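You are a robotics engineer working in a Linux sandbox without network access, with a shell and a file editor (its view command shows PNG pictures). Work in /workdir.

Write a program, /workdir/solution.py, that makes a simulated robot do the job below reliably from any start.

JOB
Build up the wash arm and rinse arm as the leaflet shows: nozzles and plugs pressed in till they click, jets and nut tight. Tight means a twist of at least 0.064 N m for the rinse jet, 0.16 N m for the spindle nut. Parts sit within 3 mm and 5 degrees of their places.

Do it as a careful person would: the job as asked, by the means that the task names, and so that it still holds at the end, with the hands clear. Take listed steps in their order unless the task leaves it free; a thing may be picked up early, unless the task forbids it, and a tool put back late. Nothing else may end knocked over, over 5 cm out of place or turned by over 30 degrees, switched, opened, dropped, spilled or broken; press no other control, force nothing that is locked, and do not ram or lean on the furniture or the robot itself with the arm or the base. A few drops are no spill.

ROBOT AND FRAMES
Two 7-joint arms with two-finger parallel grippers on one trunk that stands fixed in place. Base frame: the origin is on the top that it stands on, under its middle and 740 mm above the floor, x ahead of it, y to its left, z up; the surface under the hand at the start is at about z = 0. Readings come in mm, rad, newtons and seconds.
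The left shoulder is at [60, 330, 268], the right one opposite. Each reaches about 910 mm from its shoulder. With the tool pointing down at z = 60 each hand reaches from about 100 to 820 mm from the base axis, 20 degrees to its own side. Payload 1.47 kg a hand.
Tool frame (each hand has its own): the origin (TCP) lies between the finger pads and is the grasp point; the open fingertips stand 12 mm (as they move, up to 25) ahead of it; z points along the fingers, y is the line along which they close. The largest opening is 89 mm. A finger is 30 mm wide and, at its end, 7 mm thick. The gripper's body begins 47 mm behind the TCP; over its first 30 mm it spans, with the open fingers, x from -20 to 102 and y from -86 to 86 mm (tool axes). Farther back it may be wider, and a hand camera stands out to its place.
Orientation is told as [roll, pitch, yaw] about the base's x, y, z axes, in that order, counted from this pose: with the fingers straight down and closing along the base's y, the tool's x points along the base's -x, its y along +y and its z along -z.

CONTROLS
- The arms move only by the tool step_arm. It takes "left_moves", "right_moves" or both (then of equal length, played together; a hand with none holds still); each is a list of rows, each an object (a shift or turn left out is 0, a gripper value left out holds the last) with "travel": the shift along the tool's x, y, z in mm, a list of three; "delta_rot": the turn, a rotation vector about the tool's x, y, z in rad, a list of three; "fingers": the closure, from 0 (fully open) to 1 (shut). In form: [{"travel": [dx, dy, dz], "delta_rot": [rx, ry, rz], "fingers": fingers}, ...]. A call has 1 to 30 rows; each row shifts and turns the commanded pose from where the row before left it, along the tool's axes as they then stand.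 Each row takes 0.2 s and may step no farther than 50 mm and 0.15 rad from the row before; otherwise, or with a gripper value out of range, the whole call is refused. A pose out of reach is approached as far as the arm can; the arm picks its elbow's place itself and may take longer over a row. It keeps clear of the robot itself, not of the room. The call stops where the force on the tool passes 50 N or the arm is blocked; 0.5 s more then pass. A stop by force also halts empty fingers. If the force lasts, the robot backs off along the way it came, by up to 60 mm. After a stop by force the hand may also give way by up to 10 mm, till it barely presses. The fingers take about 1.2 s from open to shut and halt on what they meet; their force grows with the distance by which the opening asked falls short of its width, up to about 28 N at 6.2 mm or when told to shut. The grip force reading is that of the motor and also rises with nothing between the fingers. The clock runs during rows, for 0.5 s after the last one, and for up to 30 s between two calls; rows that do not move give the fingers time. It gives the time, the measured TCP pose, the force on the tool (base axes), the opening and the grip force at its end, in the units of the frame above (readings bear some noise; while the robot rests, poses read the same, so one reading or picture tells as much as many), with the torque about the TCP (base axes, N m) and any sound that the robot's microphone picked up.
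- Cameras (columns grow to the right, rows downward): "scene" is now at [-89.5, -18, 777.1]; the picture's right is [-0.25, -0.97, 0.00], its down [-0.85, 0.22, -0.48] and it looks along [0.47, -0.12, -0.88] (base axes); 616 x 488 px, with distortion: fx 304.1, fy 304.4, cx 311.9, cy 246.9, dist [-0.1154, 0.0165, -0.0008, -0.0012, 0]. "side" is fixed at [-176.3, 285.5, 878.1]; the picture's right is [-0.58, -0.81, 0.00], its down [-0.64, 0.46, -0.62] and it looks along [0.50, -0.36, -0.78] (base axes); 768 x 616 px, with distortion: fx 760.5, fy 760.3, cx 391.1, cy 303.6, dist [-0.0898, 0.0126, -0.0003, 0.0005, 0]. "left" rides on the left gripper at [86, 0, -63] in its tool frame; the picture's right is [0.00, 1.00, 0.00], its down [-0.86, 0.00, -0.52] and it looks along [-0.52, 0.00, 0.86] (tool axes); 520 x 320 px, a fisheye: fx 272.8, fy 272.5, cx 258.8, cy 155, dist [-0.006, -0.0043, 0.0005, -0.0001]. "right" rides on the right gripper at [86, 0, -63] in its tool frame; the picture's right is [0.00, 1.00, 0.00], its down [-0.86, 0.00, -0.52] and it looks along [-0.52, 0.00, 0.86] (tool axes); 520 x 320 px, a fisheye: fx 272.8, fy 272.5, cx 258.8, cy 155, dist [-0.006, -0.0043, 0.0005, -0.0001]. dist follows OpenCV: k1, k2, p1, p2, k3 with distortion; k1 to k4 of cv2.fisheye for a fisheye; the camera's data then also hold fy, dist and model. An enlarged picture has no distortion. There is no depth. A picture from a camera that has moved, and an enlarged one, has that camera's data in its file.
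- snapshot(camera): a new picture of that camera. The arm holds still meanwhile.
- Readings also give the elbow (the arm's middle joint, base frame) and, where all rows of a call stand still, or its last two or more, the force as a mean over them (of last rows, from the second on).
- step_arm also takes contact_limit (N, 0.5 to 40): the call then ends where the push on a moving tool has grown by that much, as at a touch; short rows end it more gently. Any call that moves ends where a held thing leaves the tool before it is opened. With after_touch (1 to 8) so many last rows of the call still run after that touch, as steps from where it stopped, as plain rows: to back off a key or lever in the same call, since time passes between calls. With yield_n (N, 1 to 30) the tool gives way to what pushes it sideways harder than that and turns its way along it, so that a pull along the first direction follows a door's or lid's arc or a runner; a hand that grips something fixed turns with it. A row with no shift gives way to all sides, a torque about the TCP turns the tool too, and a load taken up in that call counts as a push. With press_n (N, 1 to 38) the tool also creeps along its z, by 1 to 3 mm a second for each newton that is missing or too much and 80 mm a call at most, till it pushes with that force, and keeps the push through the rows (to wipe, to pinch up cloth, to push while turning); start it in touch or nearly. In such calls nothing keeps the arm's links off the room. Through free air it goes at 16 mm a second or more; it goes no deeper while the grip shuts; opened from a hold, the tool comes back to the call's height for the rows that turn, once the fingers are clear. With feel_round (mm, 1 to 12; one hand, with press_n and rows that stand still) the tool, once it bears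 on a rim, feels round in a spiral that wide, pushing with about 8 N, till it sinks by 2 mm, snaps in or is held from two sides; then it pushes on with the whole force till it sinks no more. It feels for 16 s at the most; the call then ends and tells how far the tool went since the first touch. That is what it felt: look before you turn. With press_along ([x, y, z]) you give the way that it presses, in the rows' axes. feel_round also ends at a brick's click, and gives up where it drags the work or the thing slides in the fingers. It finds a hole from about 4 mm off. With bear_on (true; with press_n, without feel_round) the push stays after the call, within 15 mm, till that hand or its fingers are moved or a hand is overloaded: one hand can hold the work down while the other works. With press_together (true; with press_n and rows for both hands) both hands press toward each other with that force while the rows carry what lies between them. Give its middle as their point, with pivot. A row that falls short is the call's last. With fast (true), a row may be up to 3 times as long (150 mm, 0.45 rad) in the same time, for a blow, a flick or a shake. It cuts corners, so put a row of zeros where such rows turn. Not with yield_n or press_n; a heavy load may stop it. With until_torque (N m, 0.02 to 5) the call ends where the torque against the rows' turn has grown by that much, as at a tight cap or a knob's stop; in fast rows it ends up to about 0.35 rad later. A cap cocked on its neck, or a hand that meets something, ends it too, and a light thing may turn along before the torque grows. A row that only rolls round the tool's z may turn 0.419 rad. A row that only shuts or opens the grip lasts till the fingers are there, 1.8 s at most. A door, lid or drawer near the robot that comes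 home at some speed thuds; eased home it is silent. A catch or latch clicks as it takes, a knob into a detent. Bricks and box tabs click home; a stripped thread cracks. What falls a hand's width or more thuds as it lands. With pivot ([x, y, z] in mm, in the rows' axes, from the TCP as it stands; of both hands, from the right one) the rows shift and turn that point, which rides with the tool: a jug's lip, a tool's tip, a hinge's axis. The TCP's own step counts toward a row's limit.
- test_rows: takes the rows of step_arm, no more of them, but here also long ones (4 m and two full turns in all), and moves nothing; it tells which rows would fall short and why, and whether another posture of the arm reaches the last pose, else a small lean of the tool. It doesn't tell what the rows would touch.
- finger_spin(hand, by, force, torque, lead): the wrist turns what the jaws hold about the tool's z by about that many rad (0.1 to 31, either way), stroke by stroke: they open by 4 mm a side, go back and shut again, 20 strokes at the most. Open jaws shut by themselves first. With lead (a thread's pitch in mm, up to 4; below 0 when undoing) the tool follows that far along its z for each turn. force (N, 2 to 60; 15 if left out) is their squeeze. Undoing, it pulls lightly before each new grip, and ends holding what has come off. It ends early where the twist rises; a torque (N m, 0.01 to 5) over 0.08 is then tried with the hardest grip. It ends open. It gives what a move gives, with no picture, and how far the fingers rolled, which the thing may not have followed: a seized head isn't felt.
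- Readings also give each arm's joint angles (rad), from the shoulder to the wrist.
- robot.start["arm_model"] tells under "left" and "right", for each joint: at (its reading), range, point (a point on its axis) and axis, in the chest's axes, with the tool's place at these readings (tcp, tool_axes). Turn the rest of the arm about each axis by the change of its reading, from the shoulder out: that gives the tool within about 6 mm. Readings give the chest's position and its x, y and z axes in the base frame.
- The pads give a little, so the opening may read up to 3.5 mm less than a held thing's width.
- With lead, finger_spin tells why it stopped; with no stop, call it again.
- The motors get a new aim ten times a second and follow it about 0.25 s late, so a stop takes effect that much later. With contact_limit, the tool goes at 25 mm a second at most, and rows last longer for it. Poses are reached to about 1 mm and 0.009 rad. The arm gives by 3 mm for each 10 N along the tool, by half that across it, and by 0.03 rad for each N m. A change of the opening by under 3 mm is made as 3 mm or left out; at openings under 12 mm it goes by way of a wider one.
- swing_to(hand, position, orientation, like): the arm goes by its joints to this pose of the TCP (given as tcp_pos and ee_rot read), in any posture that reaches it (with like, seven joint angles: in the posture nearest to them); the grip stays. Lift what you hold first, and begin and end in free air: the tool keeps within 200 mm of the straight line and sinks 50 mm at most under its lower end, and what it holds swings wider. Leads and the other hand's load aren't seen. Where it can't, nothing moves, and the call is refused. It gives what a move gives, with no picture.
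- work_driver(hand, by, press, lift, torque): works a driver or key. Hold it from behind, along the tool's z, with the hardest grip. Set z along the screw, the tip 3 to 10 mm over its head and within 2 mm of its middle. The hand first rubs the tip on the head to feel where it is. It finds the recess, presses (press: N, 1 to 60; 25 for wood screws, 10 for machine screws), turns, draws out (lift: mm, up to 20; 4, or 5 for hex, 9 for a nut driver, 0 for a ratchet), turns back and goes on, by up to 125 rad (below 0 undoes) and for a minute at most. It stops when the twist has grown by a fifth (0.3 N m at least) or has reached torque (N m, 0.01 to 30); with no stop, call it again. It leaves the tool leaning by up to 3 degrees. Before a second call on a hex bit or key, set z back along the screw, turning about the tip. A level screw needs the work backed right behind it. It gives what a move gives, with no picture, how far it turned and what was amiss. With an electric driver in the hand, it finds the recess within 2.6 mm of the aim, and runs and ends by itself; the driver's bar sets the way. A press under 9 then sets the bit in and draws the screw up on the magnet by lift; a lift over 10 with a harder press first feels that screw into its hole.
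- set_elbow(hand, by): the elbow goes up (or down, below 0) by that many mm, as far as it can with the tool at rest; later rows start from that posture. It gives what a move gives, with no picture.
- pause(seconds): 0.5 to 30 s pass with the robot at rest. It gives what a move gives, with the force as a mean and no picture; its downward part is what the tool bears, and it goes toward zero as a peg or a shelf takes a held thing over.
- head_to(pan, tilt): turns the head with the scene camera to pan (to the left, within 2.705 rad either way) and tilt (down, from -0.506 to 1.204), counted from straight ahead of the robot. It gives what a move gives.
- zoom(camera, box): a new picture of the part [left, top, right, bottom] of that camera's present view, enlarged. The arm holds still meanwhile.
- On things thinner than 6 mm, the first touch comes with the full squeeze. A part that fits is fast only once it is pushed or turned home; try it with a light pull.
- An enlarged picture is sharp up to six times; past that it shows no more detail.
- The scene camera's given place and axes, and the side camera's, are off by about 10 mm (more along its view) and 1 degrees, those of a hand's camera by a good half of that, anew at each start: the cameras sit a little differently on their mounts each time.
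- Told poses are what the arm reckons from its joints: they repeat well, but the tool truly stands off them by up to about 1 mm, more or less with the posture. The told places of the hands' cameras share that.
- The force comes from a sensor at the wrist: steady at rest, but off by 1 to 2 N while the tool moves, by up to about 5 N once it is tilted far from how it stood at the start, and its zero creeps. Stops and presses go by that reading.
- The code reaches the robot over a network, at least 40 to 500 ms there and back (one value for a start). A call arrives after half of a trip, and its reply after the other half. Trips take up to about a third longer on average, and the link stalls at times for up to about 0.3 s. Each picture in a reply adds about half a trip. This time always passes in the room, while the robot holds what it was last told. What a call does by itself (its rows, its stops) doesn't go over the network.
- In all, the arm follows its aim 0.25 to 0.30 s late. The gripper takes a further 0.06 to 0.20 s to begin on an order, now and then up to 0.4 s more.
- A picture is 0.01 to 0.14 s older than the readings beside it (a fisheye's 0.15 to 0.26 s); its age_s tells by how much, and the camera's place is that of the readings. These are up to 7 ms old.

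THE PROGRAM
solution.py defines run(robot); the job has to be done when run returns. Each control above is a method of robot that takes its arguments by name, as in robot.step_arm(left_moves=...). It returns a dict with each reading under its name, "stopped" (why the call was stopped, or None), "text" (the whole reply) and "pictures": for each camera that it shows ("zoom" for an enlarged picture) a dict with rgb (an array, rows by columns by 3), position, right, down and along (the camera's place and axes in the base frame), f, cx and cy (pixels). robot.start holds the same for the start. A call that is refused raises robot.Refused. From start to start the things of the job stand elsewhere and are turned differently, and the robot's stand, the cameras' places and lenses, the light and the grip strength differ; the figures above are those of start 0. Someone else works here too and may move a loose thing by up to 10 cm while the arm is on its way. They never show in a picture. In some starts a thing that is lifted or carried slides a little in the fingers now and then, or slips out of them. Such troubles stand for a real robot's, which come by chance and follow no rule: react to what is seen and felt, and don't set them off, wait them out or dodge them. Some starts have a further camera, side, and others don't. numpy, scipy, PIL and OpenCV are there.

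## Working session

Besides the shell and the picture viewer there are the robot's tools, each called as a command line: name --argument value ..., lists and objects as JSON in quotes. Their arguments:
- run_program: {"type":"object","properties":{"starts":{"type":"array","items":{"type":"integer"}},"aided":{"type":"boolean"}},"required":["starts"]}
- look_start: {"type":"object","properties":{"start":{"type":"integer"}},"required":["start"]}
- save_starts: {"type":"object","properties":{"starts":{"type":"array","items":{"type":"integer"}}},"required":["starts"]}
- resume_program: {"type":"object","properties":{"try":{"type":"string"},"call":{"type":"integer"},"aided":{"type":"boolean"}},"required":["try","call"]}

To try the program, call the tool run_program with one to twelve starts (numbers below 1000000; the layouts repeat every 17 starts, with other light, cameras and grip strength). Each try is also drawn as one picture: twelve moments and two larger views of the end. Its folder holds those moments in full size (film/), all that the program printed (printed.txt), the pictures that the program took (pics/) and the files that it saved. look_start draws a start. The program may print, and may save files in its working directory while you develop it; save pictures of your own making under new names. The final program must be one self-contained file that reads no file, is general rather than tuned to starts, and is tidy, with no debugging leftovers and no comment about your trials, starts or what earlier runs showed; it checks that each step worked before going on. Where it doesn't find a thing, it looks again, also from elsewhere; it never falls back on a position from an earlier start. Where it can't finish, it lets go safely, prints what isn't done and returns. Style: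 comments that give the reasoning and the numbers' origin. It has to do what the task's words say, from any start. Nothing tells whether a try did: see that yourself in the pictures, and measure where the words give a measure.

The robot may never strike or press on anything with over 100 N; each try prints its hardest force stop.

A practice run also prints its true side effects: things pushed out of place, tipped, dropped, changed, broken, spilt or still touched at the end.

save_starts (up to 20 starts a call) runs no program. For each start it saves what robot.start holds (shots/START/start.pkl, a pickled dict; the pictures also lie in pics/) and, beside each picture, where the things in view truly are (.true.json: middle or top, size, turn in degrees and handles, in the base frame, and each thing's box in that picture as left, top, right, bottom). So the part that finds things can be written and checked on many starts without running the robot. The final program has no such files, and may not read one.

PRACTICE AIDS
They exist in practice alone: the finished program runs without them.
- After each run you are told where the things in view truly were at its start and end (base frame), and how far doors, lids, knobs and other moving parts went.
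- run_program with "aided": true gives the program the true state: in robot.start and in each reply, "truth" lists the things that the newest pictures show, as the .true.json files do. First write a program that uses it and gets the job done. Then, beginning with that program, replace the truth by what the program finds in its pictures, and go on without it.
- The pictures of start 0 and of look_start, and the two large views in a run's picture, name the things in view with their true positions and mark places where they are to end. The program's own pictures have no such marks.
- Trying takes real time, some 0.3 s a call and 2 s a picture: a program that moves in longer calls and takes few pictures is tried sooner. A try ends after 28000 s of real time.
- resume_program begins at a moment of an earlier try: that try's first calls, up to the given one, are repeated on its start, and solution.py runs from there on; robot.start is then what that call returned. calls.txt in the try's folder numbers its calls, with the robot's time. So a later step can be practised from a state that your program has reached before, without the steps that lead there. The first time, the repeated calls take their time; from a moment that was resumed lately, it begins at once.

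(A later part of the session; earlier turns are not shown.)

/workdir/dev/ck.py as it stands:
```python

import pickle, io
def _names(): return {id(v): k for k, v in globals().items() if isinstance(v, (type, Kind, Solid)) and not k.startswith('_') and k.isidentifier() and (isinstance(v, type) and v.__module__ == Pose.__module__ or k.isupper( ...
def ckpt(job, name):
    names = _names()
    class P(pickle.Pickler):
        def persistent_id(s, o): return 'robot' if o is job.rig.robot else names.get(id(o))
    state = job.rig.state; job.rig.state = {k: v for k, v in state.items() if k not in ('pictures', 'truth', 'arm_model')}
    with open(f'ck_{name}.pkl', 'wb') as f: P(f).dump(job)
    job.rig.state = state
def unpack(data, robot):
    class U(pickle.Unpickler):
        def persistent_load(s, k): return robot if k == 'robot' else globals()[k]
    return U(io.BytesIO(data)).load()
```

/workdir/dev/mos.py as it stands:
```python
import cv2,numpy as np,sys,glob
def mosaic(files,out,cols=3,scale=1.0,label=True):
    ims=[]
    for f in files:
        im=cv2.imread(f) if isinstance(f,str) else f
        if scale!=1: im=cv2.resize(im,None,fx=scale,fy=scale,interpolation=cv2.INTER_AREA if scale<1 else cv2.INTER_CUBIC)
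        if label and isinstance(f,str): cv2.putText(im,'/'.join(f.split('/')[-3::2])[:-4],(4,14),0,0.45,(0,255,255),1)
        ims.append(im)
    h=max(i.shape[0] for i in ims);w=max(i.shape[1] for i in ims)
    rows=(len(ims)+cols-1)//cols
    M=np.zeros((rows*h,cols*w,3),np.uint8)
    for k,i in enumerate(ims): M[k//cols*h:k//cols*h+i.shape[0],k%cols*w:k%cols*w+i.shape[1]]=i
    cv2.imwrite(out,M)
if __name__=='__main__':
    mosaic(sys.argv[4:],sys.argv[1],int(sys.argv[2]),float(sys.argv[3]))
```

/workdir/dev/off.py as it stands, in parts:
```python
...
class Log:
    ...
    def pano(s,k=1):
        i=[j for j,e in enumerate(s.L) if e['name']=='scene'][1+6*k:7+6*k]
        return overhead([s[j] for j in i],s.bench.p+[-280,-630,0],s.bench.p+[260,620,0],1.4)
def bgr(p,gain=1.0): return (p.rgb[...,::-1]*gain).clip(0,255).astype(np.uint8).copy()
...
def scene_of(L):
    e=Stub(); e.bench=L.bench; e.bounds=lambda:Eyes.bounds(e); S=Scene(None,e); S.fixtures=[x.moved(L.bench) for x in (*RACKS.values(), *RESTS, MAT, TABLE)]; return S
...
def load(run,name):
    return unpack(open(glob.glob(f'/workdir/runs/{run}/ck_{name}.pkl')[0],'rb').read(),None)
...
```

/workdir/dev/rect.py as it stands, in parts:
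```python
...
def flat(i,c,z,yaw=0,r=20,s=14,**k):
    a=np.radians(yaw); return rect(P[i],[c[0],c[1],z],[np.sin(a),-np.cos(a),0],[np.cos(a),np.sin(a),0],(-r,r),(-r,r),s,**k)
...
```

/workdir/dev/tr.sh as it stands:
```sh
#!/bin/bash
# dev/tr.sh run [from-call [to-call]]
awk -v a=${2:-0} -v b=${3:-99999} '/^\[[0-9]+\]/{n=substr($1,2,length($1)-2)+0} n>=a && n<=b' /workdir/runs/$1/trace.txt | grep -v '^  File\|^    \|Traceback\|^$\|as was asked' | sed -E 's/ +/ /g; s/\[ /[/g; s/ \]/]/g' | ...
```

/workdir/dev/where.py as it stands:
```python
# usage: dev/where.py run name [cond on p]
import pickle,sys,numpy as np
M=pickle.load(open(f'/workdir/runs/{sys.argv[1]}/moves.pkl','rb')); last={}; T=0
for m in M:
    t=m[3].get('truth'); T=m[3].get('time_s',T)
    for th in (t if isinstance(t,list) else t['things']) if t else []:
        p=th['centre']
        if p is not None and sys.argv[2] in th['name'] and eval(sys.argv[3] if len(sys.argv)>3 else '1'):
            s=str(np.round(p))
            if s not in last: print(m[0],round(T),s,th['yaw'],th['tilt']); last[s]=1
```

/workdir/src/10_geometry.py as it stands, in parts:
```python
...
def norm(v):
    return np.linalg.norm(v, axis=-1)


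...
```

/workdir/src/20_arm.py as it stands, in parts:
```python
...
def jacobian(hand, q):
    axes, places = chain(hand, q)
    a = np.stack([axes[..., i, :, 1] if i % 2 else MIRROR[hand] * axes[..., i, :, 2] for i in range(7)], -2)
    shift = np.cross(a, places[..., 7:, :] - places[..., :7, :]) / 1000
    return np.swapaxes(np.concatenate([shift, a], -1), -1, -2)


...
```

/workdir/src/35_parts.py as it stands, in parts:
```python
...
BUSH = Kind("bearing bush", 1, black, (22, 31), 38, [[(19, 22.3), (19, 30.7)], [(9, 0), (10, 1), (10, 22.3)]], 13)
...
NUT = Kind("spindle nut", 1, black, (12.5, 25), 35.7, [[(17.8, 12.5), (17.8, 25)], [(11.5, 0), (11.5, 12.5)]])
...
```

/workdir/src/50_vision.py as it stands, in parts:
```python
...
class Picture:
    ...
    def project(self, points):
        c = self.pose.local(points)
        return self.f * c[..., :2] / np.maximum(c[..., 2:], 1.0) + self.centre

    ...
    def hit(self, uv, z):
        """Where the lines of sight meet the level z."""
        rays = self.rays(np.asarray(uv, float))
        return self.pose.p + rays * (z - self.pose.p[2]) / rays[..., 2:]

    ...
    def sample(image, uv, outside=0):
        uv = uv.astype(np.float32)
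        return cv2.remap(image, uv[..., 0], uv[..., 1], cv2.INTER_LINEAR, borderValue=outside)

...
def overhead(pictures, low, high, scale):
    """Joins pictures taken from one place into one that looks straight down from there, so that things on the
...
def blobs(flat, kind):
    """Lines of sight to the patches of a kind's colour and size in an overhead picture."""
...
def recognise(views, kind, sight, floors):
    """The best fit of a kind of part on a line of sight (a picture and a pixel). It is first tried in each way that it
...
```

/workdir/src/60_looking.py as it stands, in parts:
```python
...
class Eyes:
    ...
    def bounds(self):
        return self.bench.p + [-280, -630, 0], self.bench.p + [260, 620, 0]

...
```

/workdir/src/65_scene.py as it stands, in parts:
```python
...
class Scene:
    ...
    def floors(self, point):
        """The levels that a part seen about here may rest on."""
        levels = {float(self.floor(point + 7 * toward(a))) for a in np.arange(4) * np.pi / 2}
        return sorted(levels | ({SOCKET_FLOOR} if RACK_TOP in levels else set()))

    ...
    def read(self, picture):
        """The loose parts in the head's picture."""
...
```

```bash
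cd /workdir && W=200 dev/tr.sh 030_start6 160 235 | grep "bush\|=====\|sweep" | cut -c1-170; W=2000 dev/tr.sh 030_start6 60 240 | grep survey | grep -o "^\[[0-9]*\]\|bush\[[^s]*s[0-9.?]*\|nut\[[^s]*s[0-9.?]*" | tr '\n' ' '; echo; python3 dev/where.py 030_start6 bush; python3 dev/where.py 030_start15 bush; W=200 dev/tr.sh 030_start15 340 406 | grep sweep; cat > /tmp/f.py <<'E'
exec(open('/workdir/dev/off.py').read())
for run,a,b in (('030_start6',225,236),('030_start15',341,406)):
    L=Log(run); print(run,[(i,e['call'],e['name']) for i,e in enumerate(L.L) if a<=e['call']<=b])
E
python3 /tmp/f.py
```

```text
[212] ===== bearing bush t 344 real 309 cpu 16 None
[223] sweep [469.72 50.16 15.] []
[226] sweep [299.72 50.07 15.] []
[233] sweep [129.72 49.97 15.] [nut[175.1 11.8 17.8] t90 a7 s0.62?]
[65] nut[500.6 -332. 26.7] t0 a2 s0.86? [220] nut[500.6 -332. 26.7] t0 a2 s0.84? 
1 1 [177.   3.  16.] 30.0 0
440 698 [177.   2.  29.] 30.0 0
441 699 [177.   3.  80.] 30.0 0
442 703 [370. -50. 185.] 121.0 0
445 706 [369. -51. 168.] 121.0 0
446 709 [370. -50. 155.] 121.0 0
447 710 [370. -53. 155.] 121.0 0
448 713 [370. -47. 156.] 121.0 0
449 714 [369. -50. 155.] 121.0 0
450 716 [373. -50. 155.] 121.0 0
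451 718 [367. -50. 155.] 121.0 0
452 720 [370. -50. 156.] 121.0 0
453 727 [370. -50.  79.] 121.0 0
454 729 [370. -50.  76.] 121.0 0
563 933 [371. -50.  76.] 118.0 0
578 958 [371. -49.  76.] 119.0 0
579 959 [370. -49.  76.] 120.0 0
581 963 [370. -50.  75.] 119.0 0
591 980 [371. -51.  76.] 118.0 0
698 1170 [372. -50.  76.] 114.0 0
701 1175 [372. -50.  75.] 114.0 0
1 1 [ 315. -125.   24.] 90.0 0
201 292 [ 315. -126.   37.] 90.0 0
202 293 [ 316. -126.   78.] 90.0 0
203 295 [395. -56. 158.] 143.0 32
204 297 [344.  36. 193.] -143.0 46
206 298 [285.  49. 169.] -100.0 43
207 299 [225.  26. 131.] -69.0 34
208 300 [174. -34.  93.] -44.0 19
209 302 [ 141. -120.   76.] -19.0 0
212 306 [ 140. -120.   24.] -19.0 0
213 309 [ 140. -120.   16.] -19.0 0
300 435 [141. -27.  14.] -15.0 67
437 616 [141. -27.  28.] -14.0 67
438 618 [141. -27. 119.] -14.0 67
440 619 [190.  91. 134.] -49.0 79
441 620 [259. 168. 166.] -87.0 79
442 622 [329. 197. 196.] -135.0 66
443 623 [387. 184. 211.] 169.0 46
444 624 [419. 137. 207.] 126.0 26
445 626 [414.  70. 194.] 92.0 11
446 627 [370.  -1. 186.] 59.0 1
447 628 [370.  -1. 185.] 59.0 1
449 629 [370.   0. 185.] 59.0 1
450 630 [371.   0. 185.] 59.0 1
451 632 [371.   0. 167.] 59.0 1
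452 634 [371.   0. 155.] 59.0 1
453 636 [369.  -2. 155.] 60.0 1
454 638 [373.   2. 155.] 60.0 1
455 639 [370.   0. 155.] 60.0 1
456 640 [370.  -1. 155.] 60.0 1
457 642 [372.  -2. 155.] 60.0 1
458 644 [368.   2. 155.] 60.0 1
460 652 [370.   0.  78.] 60.0 1
461 654 [370.   0.  76.] 60.0 1
500 709 [370.   1.  76.] 60.0 0
501 726 [369.   0.  76.] 55.0 0
918 1392 [370.  -1.  76.] 54.0 0
920 1395 [369.  -1.  76.] 55.0 0
1008 1541 [371.  -1.  76.] 55.0 1
1009 1542 [371.  -1.  75.] 55.0 1
1022 1562 [369.   0.  79.] 56.0 0
1106 1690 [371.   0.  76.] 49.0 1
[343] sweep [470.58 99.6 15.] []
[346] sweep [300.58 99.41 15.] []
[349] sweep [130.58 99.23 15.] []
[354] sweep [470.8 -100.4 15.] []
[357] sweep [300.8 -100.59 15.] []
[360] sweep [130.8 -100.77 15.] []
[365] sweep [470.36 299.6 15.] []
[368] sweep [300.36 299.41 15.] []
[371] sweep [130.36 299.23 15.] []
[376] sweep [471.01 -300.4 15.] []
[379] sweep [301.01 -300.59 15.] []
[383] sweep [131.01 -300.77 15.] []
[388] sweep [470.14 499.6 15.] []
[391] sweep [300.14 499.41 15.] []
[394] sweep [130.14 499.23 15.] []
[400] sweep [471.23 -500.4 15.] []
[403] sweep [301.23 -500.59 15.] []
[406] sweep [131.23 -500.77 15.] []
030_start6 [(54, 226, 'left'), (55, 233, 'left')]
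030_start15 [(72, 343, 'left'), (73, 346, 'left'), (74, 349, 'left'), (75, 354, 'right'), (76, 357, 'right'), (77, 360, 'right'), (78, 365, 'left'), (79, 368, 'left'), (80, 371, 'left'), (81, 376, 'right'), (82, 379, 'right'), (83, 383, 'right'), (84, 388, 'left'), (85, 391, 'left'), (86, 394, 'left'), (87, 400, 'right'), (88, 403, 'right'), (89, 406, 'right')]
```

```bash
cd /workdir && cat > /tmp/d.py <<'E'
exec(open('/workdir/dev/off.py').read())
ims=[]
for run,i,p in (('030_start6',55,[177,3,16]),('030_start15',74,[141,-27,14]),('030_start15',77,[141,-27,14])):
    L=Log(run); P=L[i]; im=bgr(P,1.1); im[P.hidden>0]//=2
    u,v=P.project(np.array(p,float)).astype(int); cv2.circle(im,(u,v),45,(255,0,255),1); ims.append(cv2.resize(im,(520,520)))
for run,k,p in (('030_start6',1,[177,3,16]),('030_start15',2,[141,-27,14]),('030_start15',4,[141,-27,14])):
    L=Log(run); P=L.pano(k); im=bgr(P,1.1); im[P.hidden>0]//=2
    u,v=P.project(np.array(p,float)).astype(int); cv2.circle(im,(u,v),45,(255,0,255),1)
    im=cv2.copyMakeBorder(im,200,200,200,200,0); ims.append(cv2.resize(im[v+30:v+370,u+30:u+370],(520,520)))
cv2.imwrite('/tmp/v.png',np.vstack([np.hstack(ims[:3]),np.hstack(ims[3:])]))
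E
python3 /tmp/d.py
```

```text
(no output)
```

View /tmp/v.png

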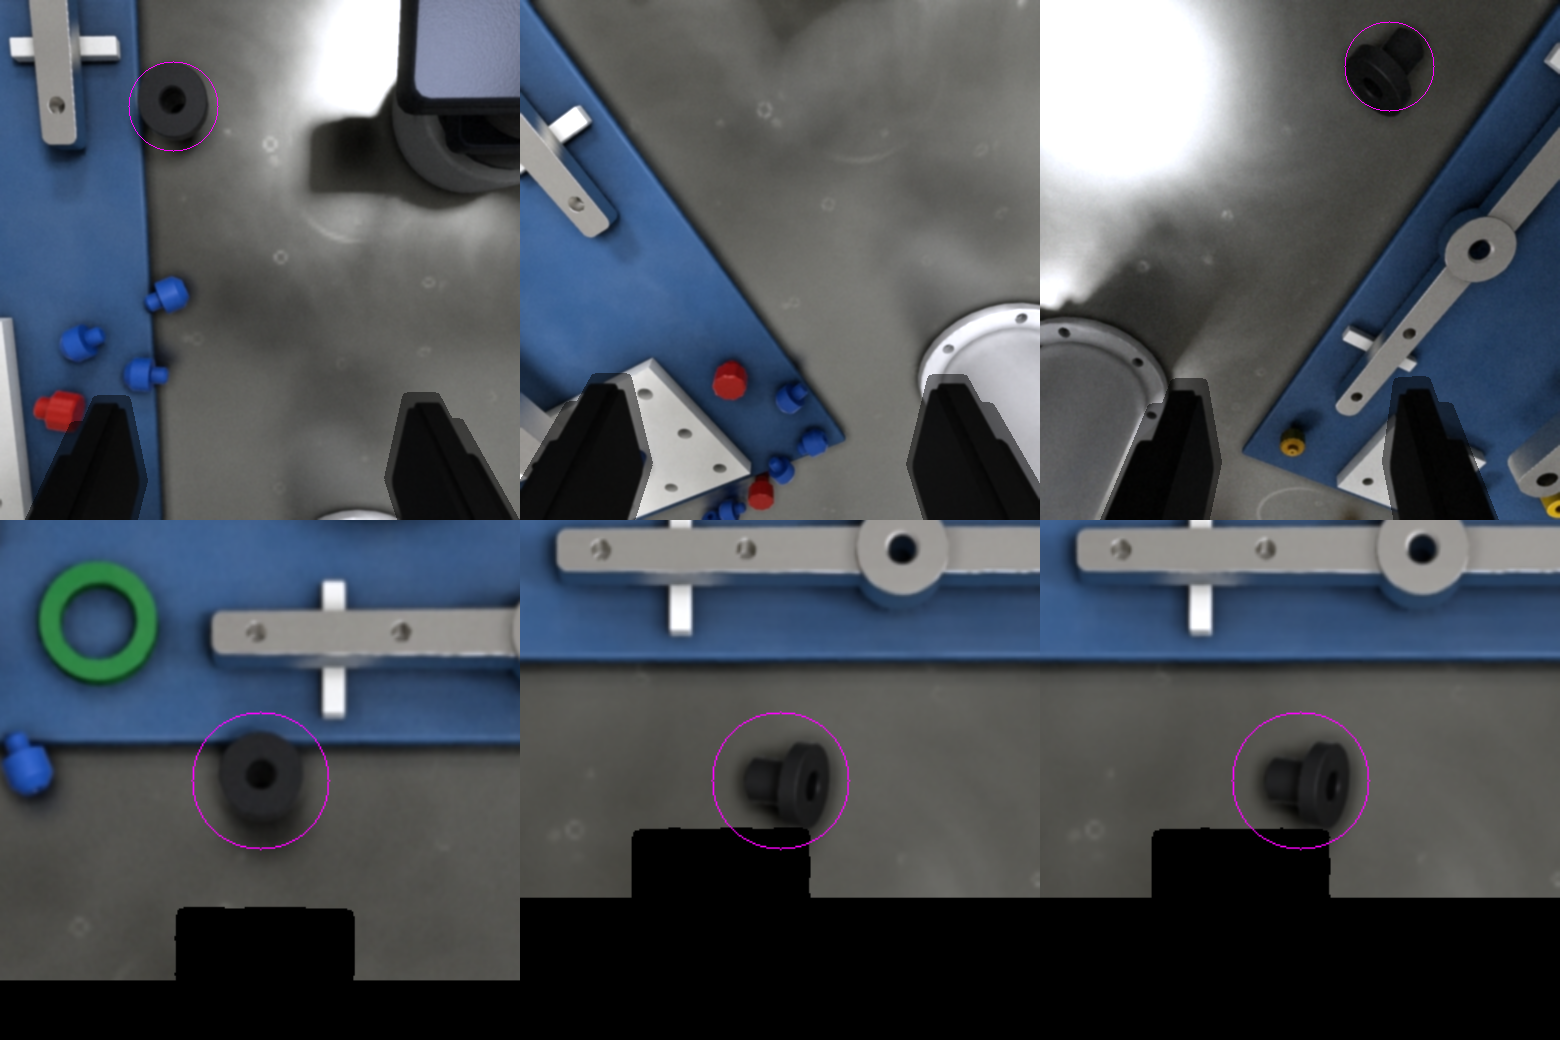

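```bash
cd /workdir && cat > /tmp/d.py <<'E'
exec(open('/workdir/dev/off.py').read())
for run,k,p in (('030_start6',1,[177,3,16]),('030_start15',2,[141,-27,14]),('030_start15',3,[141,-27,14]),('030_start6',-55,[177,3,16]),('030_start15',-77,[141,-27,14])):
    L=Log(run); S=scene_of(L); p=np.array(p,float)
    if k>0: P=L.pano(k); flat=overhead([P],*S.eyes.bounds(),0.7)
    else: P=L[-k]; flat=overhead([P],p-150,p+150,1.0)
    uv=flat.project(p); print(run,k,'rgb',flat.sample(flat.rgb,uv[None,None]+[[6,0],[0,6],[-30,0],[0,30]]).round().tolist())
    for kind in (BUSH,NUT):
        B=[b for b in blobs(flat,kind) if norm(b-uv)<30]; print('  ',kind.name,[(b-uv).round() for b in B],[recognise([(P,P.hidden)],kind,(flat,b),S.floors(flat.hit(b,22))) for b in B], 'direct',recognise([(P,P.hidden)],kind,(flat,uv),S.floors(p)))
E
python3 /tmp/d.py; cat dev/ev.py
```

```text
030_start6 1 rgb [[[36.0, 37.0, 38.0], [36.0, 36.0, 39.0], [79.0, 79.0, 76.0], [67.0, 66.0, 63.0]]]
   bearing bush [array([0., 7.])] [bush[162.6   2.5  26.5] t0 a0 s0.44?] direct bush[175.5   3.2  26.5] t0 a-0 s0.70?
   spindle nut [array([0., 8.])] [nut[166.9  -0.4  17.8] t90 a-70 s0.46?] direct nut[180.1   2.   17.8] t90 a-99 s0.58?
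030_start15 2 rgb [[[26.0, 26.0, 27.0], [28.0, 28.0, 29.0], [73.0, 72.0, 68.0], [0.0, 0.0, 0.0]]]
   bearing bush [array([3., 1.])] [bush[137.  -36.4  19.2] t68 a89 s0.50?] direct bush[135.  -26.3  19.2] t68 a141 s0.48?
   spindle nut [array([3., 1.])] [nut[139.4 -31.7  17.8] t90 a62 s0.54?] direct nut[136.  -26.6  17.8] t90 a101 s0.66?
030_start15 3 rgb [[[27.0, 26.0, 27.0], [28.0, 28.0, 29.0], [73.0, 73.0, 68.0], [0.0, 0.0, 0.0]]]
   bearing bush [array([3., 1.])] [bush[137.1 -36.4  19.2] t68 a89 s0.49?] direct bush[134.9 -26.4  19.2] t68 a142 s0.48?
   spindle nut [array([3., 1.])] [nut[139.1 -32.8  17.8] t90 a66 s0.52?] direct nut[135.9 -26.5  17.8] t90 a99 s0.67?
030_start6 -55 rgb [[[10.0, 10.0, 9.0], [24.0, 25.0, 27.0], [58.0, 58.0, 55.0], [101.0, 101.0, 98.0]]]
   bearing bush [array([-7., -1.])] [bush[179.2   9.6  19.2] t68 a56 s0.42?] direct bush[175.3   3.4  26.5] t0 a0 s0.78?
   spindle nut [array([-8., -1.])] [nut[175.1  11.8  17.8] t90 a7 s0.62?] direct nut[180.1   4.   17.8] t90 a44 s0.38?
030_start15 -77 rgb [[[19.0, 20.0, 20.0], [21.0, 22.0, 22.0], [53.0, 53.0, 49.0], [61.0, 60.0, 57.0]]]
   bearing bush [array([ 3., -1.])] [bush[135.8 -27.3  19.2] t68 a146 s0.51?] direct bush[135.7 -27.3  19.2] t68 a147 s0.52?
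   spindle nut [array([ 4., -1.])] [nut[136.8 -33.2  17.8] t90 a118 s0.54?] direct nut[141.7 -31.9  17.8] t90 a-114 s0.45?
# offline evaluation of inspect on data runs: python3 dev/ev.py run [show]
exec(open('/workdir/dev/off.py').read())
import os
def true_centre(p):
    k=p.kind; h=k.points[:,2]; return p.pose([0,0,(h.min()+h.max())/2])
ims=[]
for d in sorted(glob.glob('/workdir/runs/'+sys.argv[1])):
    run=os.path.basename(d); st=int(run.split('start')[1]); L=Log(run); S=scene_of(L); T=truth(st); p=L.pano()
    R=S.read(p,L.bench.p+[-280,-630,0],L.bench.p+[260,620,0]); cv2.imwrite(f'/tmp/pano{st}.png',draw(p,R))
    S.manifold=R[0]; S.loose=R[1:]
    print(run,'head:',{k.name.split()[-1]+k.name[0]:S.missing(k) for k in SMALL_KINDS if S.missing(k)},[round(r.share,2) for r in R[:3]],'min',round(min(r.share for r in R[3:]),2))
    errs=[]
    for tag,place,i in pickle.load(open(d+'/notes.pkl','rb')):
        if tag!='small': continue
        P=[L[i],L[i+1]]; F=S.read_close(P,place); f=min(F,key=lambda f:norm(level(f.pose.p-place)),default=None); bad=True
        if f is None or norm(level(f.pose.p-place))>20: print('   none at',place)
        else:
            t=min(T,key=lambda t:norm(np.array(t['centre'])-true_centre(f))); e=true_centre(f)-t['centre']
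            if norm(e)<20:
                bad=t['name']!=f.kind.name or norm(e)>2.5 or abs(t['tilt']-f.tilt())>5 or f.share<0.75; errs.append(np.r_[e,f.tilt()-t['tilt']])
                if bad: print('   ',f,'true',t['name'],t['centre'],t['tilt'])
            else:
                bad=f.share<0.75 or min(abs(f.tilt()-a) for a in (0,90,180))>4
                if bad: print('   ',f)
        if bad or len(sys.argv)>2: ims+=[cv2.resize(draw(q,F),None,fx=0.6,fy=0.6,interpolation=cv2.INTER_AREA) for q in P]
    print('   median err',np.median(errs,0),'mad',np.median(np.abs(errs),0))
if ims: mosaic(ims[:30],'/tmp/a.png',6)
```

```bash
cd /workdir && cat > /tmp/g.py <<'E'
exec(open('/workdir/dev/off.py').read())
for s in (0,4,14):
    M=pickle.load(open(f'runs/030_start{s}/moves.pkl','rb'))
    for a,m in zip(M,M[1:]):
        if m[1]=='finger_spin' and 'left_tcp_pos' in a[3]:
            h=m[2]['hand']; q=np.array(a[3][h+'_joint angles']); n=np.linalg.svd(jacobian(h,q))[2][-1]
            print(s,m[0],h,q,'->',np.array(m[3][h+'_joint angles'])-q,round(m[3]['fingers rolled'],2),m[3]['strokes'],'n7 %.2f'%n[6],round(m[3]['time_s']-a[3]['time_s']))
E
python3 /tmp/g.py | head -24; grep -l "delta_rot.*0, 0, 0\.[34]" runs/0[01]*/calls.txt runs/02*/calls.txt 2>/dev/null | head; tail -n 3 runs/030_start4/calls.txt | cut -c1-200
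```

```text
0 1276 right [ 0.63  0.01 -0.09  2.25 -0.    0.88  2.04] -> [-0.13  0.    0.12 -0.02  0.02  0.02 -2.65] 3.67 2 n7 0.00 34
0 1369 right [ 0.84  0.02 -0.29  2.25  0.01  0.88 -0.77] -> [-0.15  0.    0.14  0.    0.   -0.01  0.34] 3.49 2 n7 -0.01 21
0 1436 right [-0.18  0.01  0.72  2.26 -0.    0.87 -2.55] -> [ 0.38  0.01 -0.37 -0.01 -0.02  0.01  5.27] 20.94 7 n7 0.01 63
0 1437 right [ 0.2   0.02  0.35  2.25 -0.03  0.88  2.72] -> [ 0.02  0.   -0.02  0.   -0.01 -0.   -0.83] 2.44 3 n7 0.02 24
0 1513 right [ 0.64 -0.37  0.12  2.63  0.06  0.88  1.09] -> [-0.9  -0.29  0.86 -0.02  0.59  0.16  1.97] 18.15 7 n7 0.25 62
0 1514 right [-0.27 -0.66  0.98  2.61  0.65  1.04  3.06] -> [ 0.57  0.25 -0.53  0.03 -0.41 -0.16 -2.52] 3.19 4 n7 0.37 33
4 1185 right [ 0.67 -0.1   0.03  2.38 -0.01  0.87  0.35] -> [-0.37  0.    0.36 -0.    0.06  0.    2.23] 17.98 7 n7 0.07 62
4 1186 right [ 0.29 -0.1   0.39  2.38  0.05  0.87  2.58] -> [ 0.03  0.   -0.02  0.   -0.   -0.   -0.87] 2.43 3 n7 -0.08 25
4 1242 right [ 0.76 -0.41  0.25  2.66  0.12  0.88 -2.58] -> [ 0.06  0.01 -0.05  0.   -0.03 -0.01  1.28] 18.88 9 n7 0.27 80
4 1286 right [ 0.36  0.05  0.23  2.21 -0.01  0.88  0.64] -> [ 0.01  0.01 -0.01 -0.01  0.01  0.01  1.91] 17.63 7 n7 0.03 62
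4 1287 right [0.37 0.06 0.22 2.2  0.01 0.89 2.55] -> [-0.02  0.    0.03  0.   -0.01 -0.   -0.88] 2.43 3 n7 0.04 25
4 1362 right [ 0.43 -0.65  0.74  2.7   0.5   1.02 -2.49] -> [ 0.2   0.1  -0.18  0.01 -0.16 -0.07  2.55] 18.99 8 n7 0.36 70
4 1425 right [ 0.23 -0.36  0.58  2.48  0.23  0.98  1.24] -> [-0.49 -0.23  0.43 -0.01  0.34  0.11  1.83] 17.8 7 n7 0.25 67
4 1426 right [-0.27 -0.59  1.    2.47  0.57  1.08  3.07] -> [ 0.   -0.01  0.    0.01  0.01 -0.    0.  ] 15.71 6 n7 0.38 67
4 1427 right [-0.27 -0.59  1.01  2.48  0.58  1.08  3.07] -> [ 0.59  0.25 -0.54  0.03 -0.36 -0.13 -2.72] 4.05 4 n7 0.38 36
14 1593 right [ 0.79  0.2  -0.08  2.01  0.01  0.93 -0.14] -> [-0.06  0.01  0.07 -0.01 -0.01  0.01  2.99] 18.68 7 n7 0.13 62
14 1594 right [ 0.73  0.21 -0.01  2.   -0.    0.94  2.85] -> [-0.29  0.01  0.31  0.   -0.08 -0.   -2.83] 3.02 4 n7 0.13 33
14 1659 right [ 0.58 -0.11  0.35  2.38  0.06  0.87 -0.3 ] -> [-0.27 -0.03  0.27  0.02  0.05 -0.03  2.93] 18.68 7 n7 -0.08 62
14 1660 right [ 0.31 -0.14  0.62  2.4   0.1   0.84  2.63] -> [ 0.21  0.02 -0.2   0.   -0.04 -0.   -2.9 ] 3.16 4 n7 -0.12 33
14 1712 right [ 0.57  0.36  0.08  1.79 -0.03  0.99  0.75] -> [ 0.2   0.01 -0.23 -0.    0.11  0.    2.03] 17.8 7 n7 0.20 61
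14 1713 right [ 0.76  0.37 -0.14  1.79  0.07  0.99  2.78] -> [-0.4   0.01  0.45  0.   -0.2   0.   -3.01] 0.72 2 n7 0.20 23
14 1767 right [ 0.85 -0.23  0.22  2.5   0.07  0.87  1.56] -> [-0.56 -0.07  0.55 -0.    0.2   0.02  1.08] 16.93 6 n7 0.16 61
14 1768 right [ 0.29 -0.3   0.78  2.5   0.27  0.88  2.64] -> [ 0.1   0.02 -0.1   0.01 -0.05 -0.02 -1.98] 1.64 3 n7 0.25 24
14 1847 right [ 0.31  0.    0.51  2.18 -0.01  0.95 -1.93] -> [ 0.1   0.01 -0.1   0.01  0.01 -0.01  4.53] 20.25 7 n7 -0.00 67
1421 2836.4 s zoom
1422 2836.8 s zoom
1423 2837.2 s zoom
```

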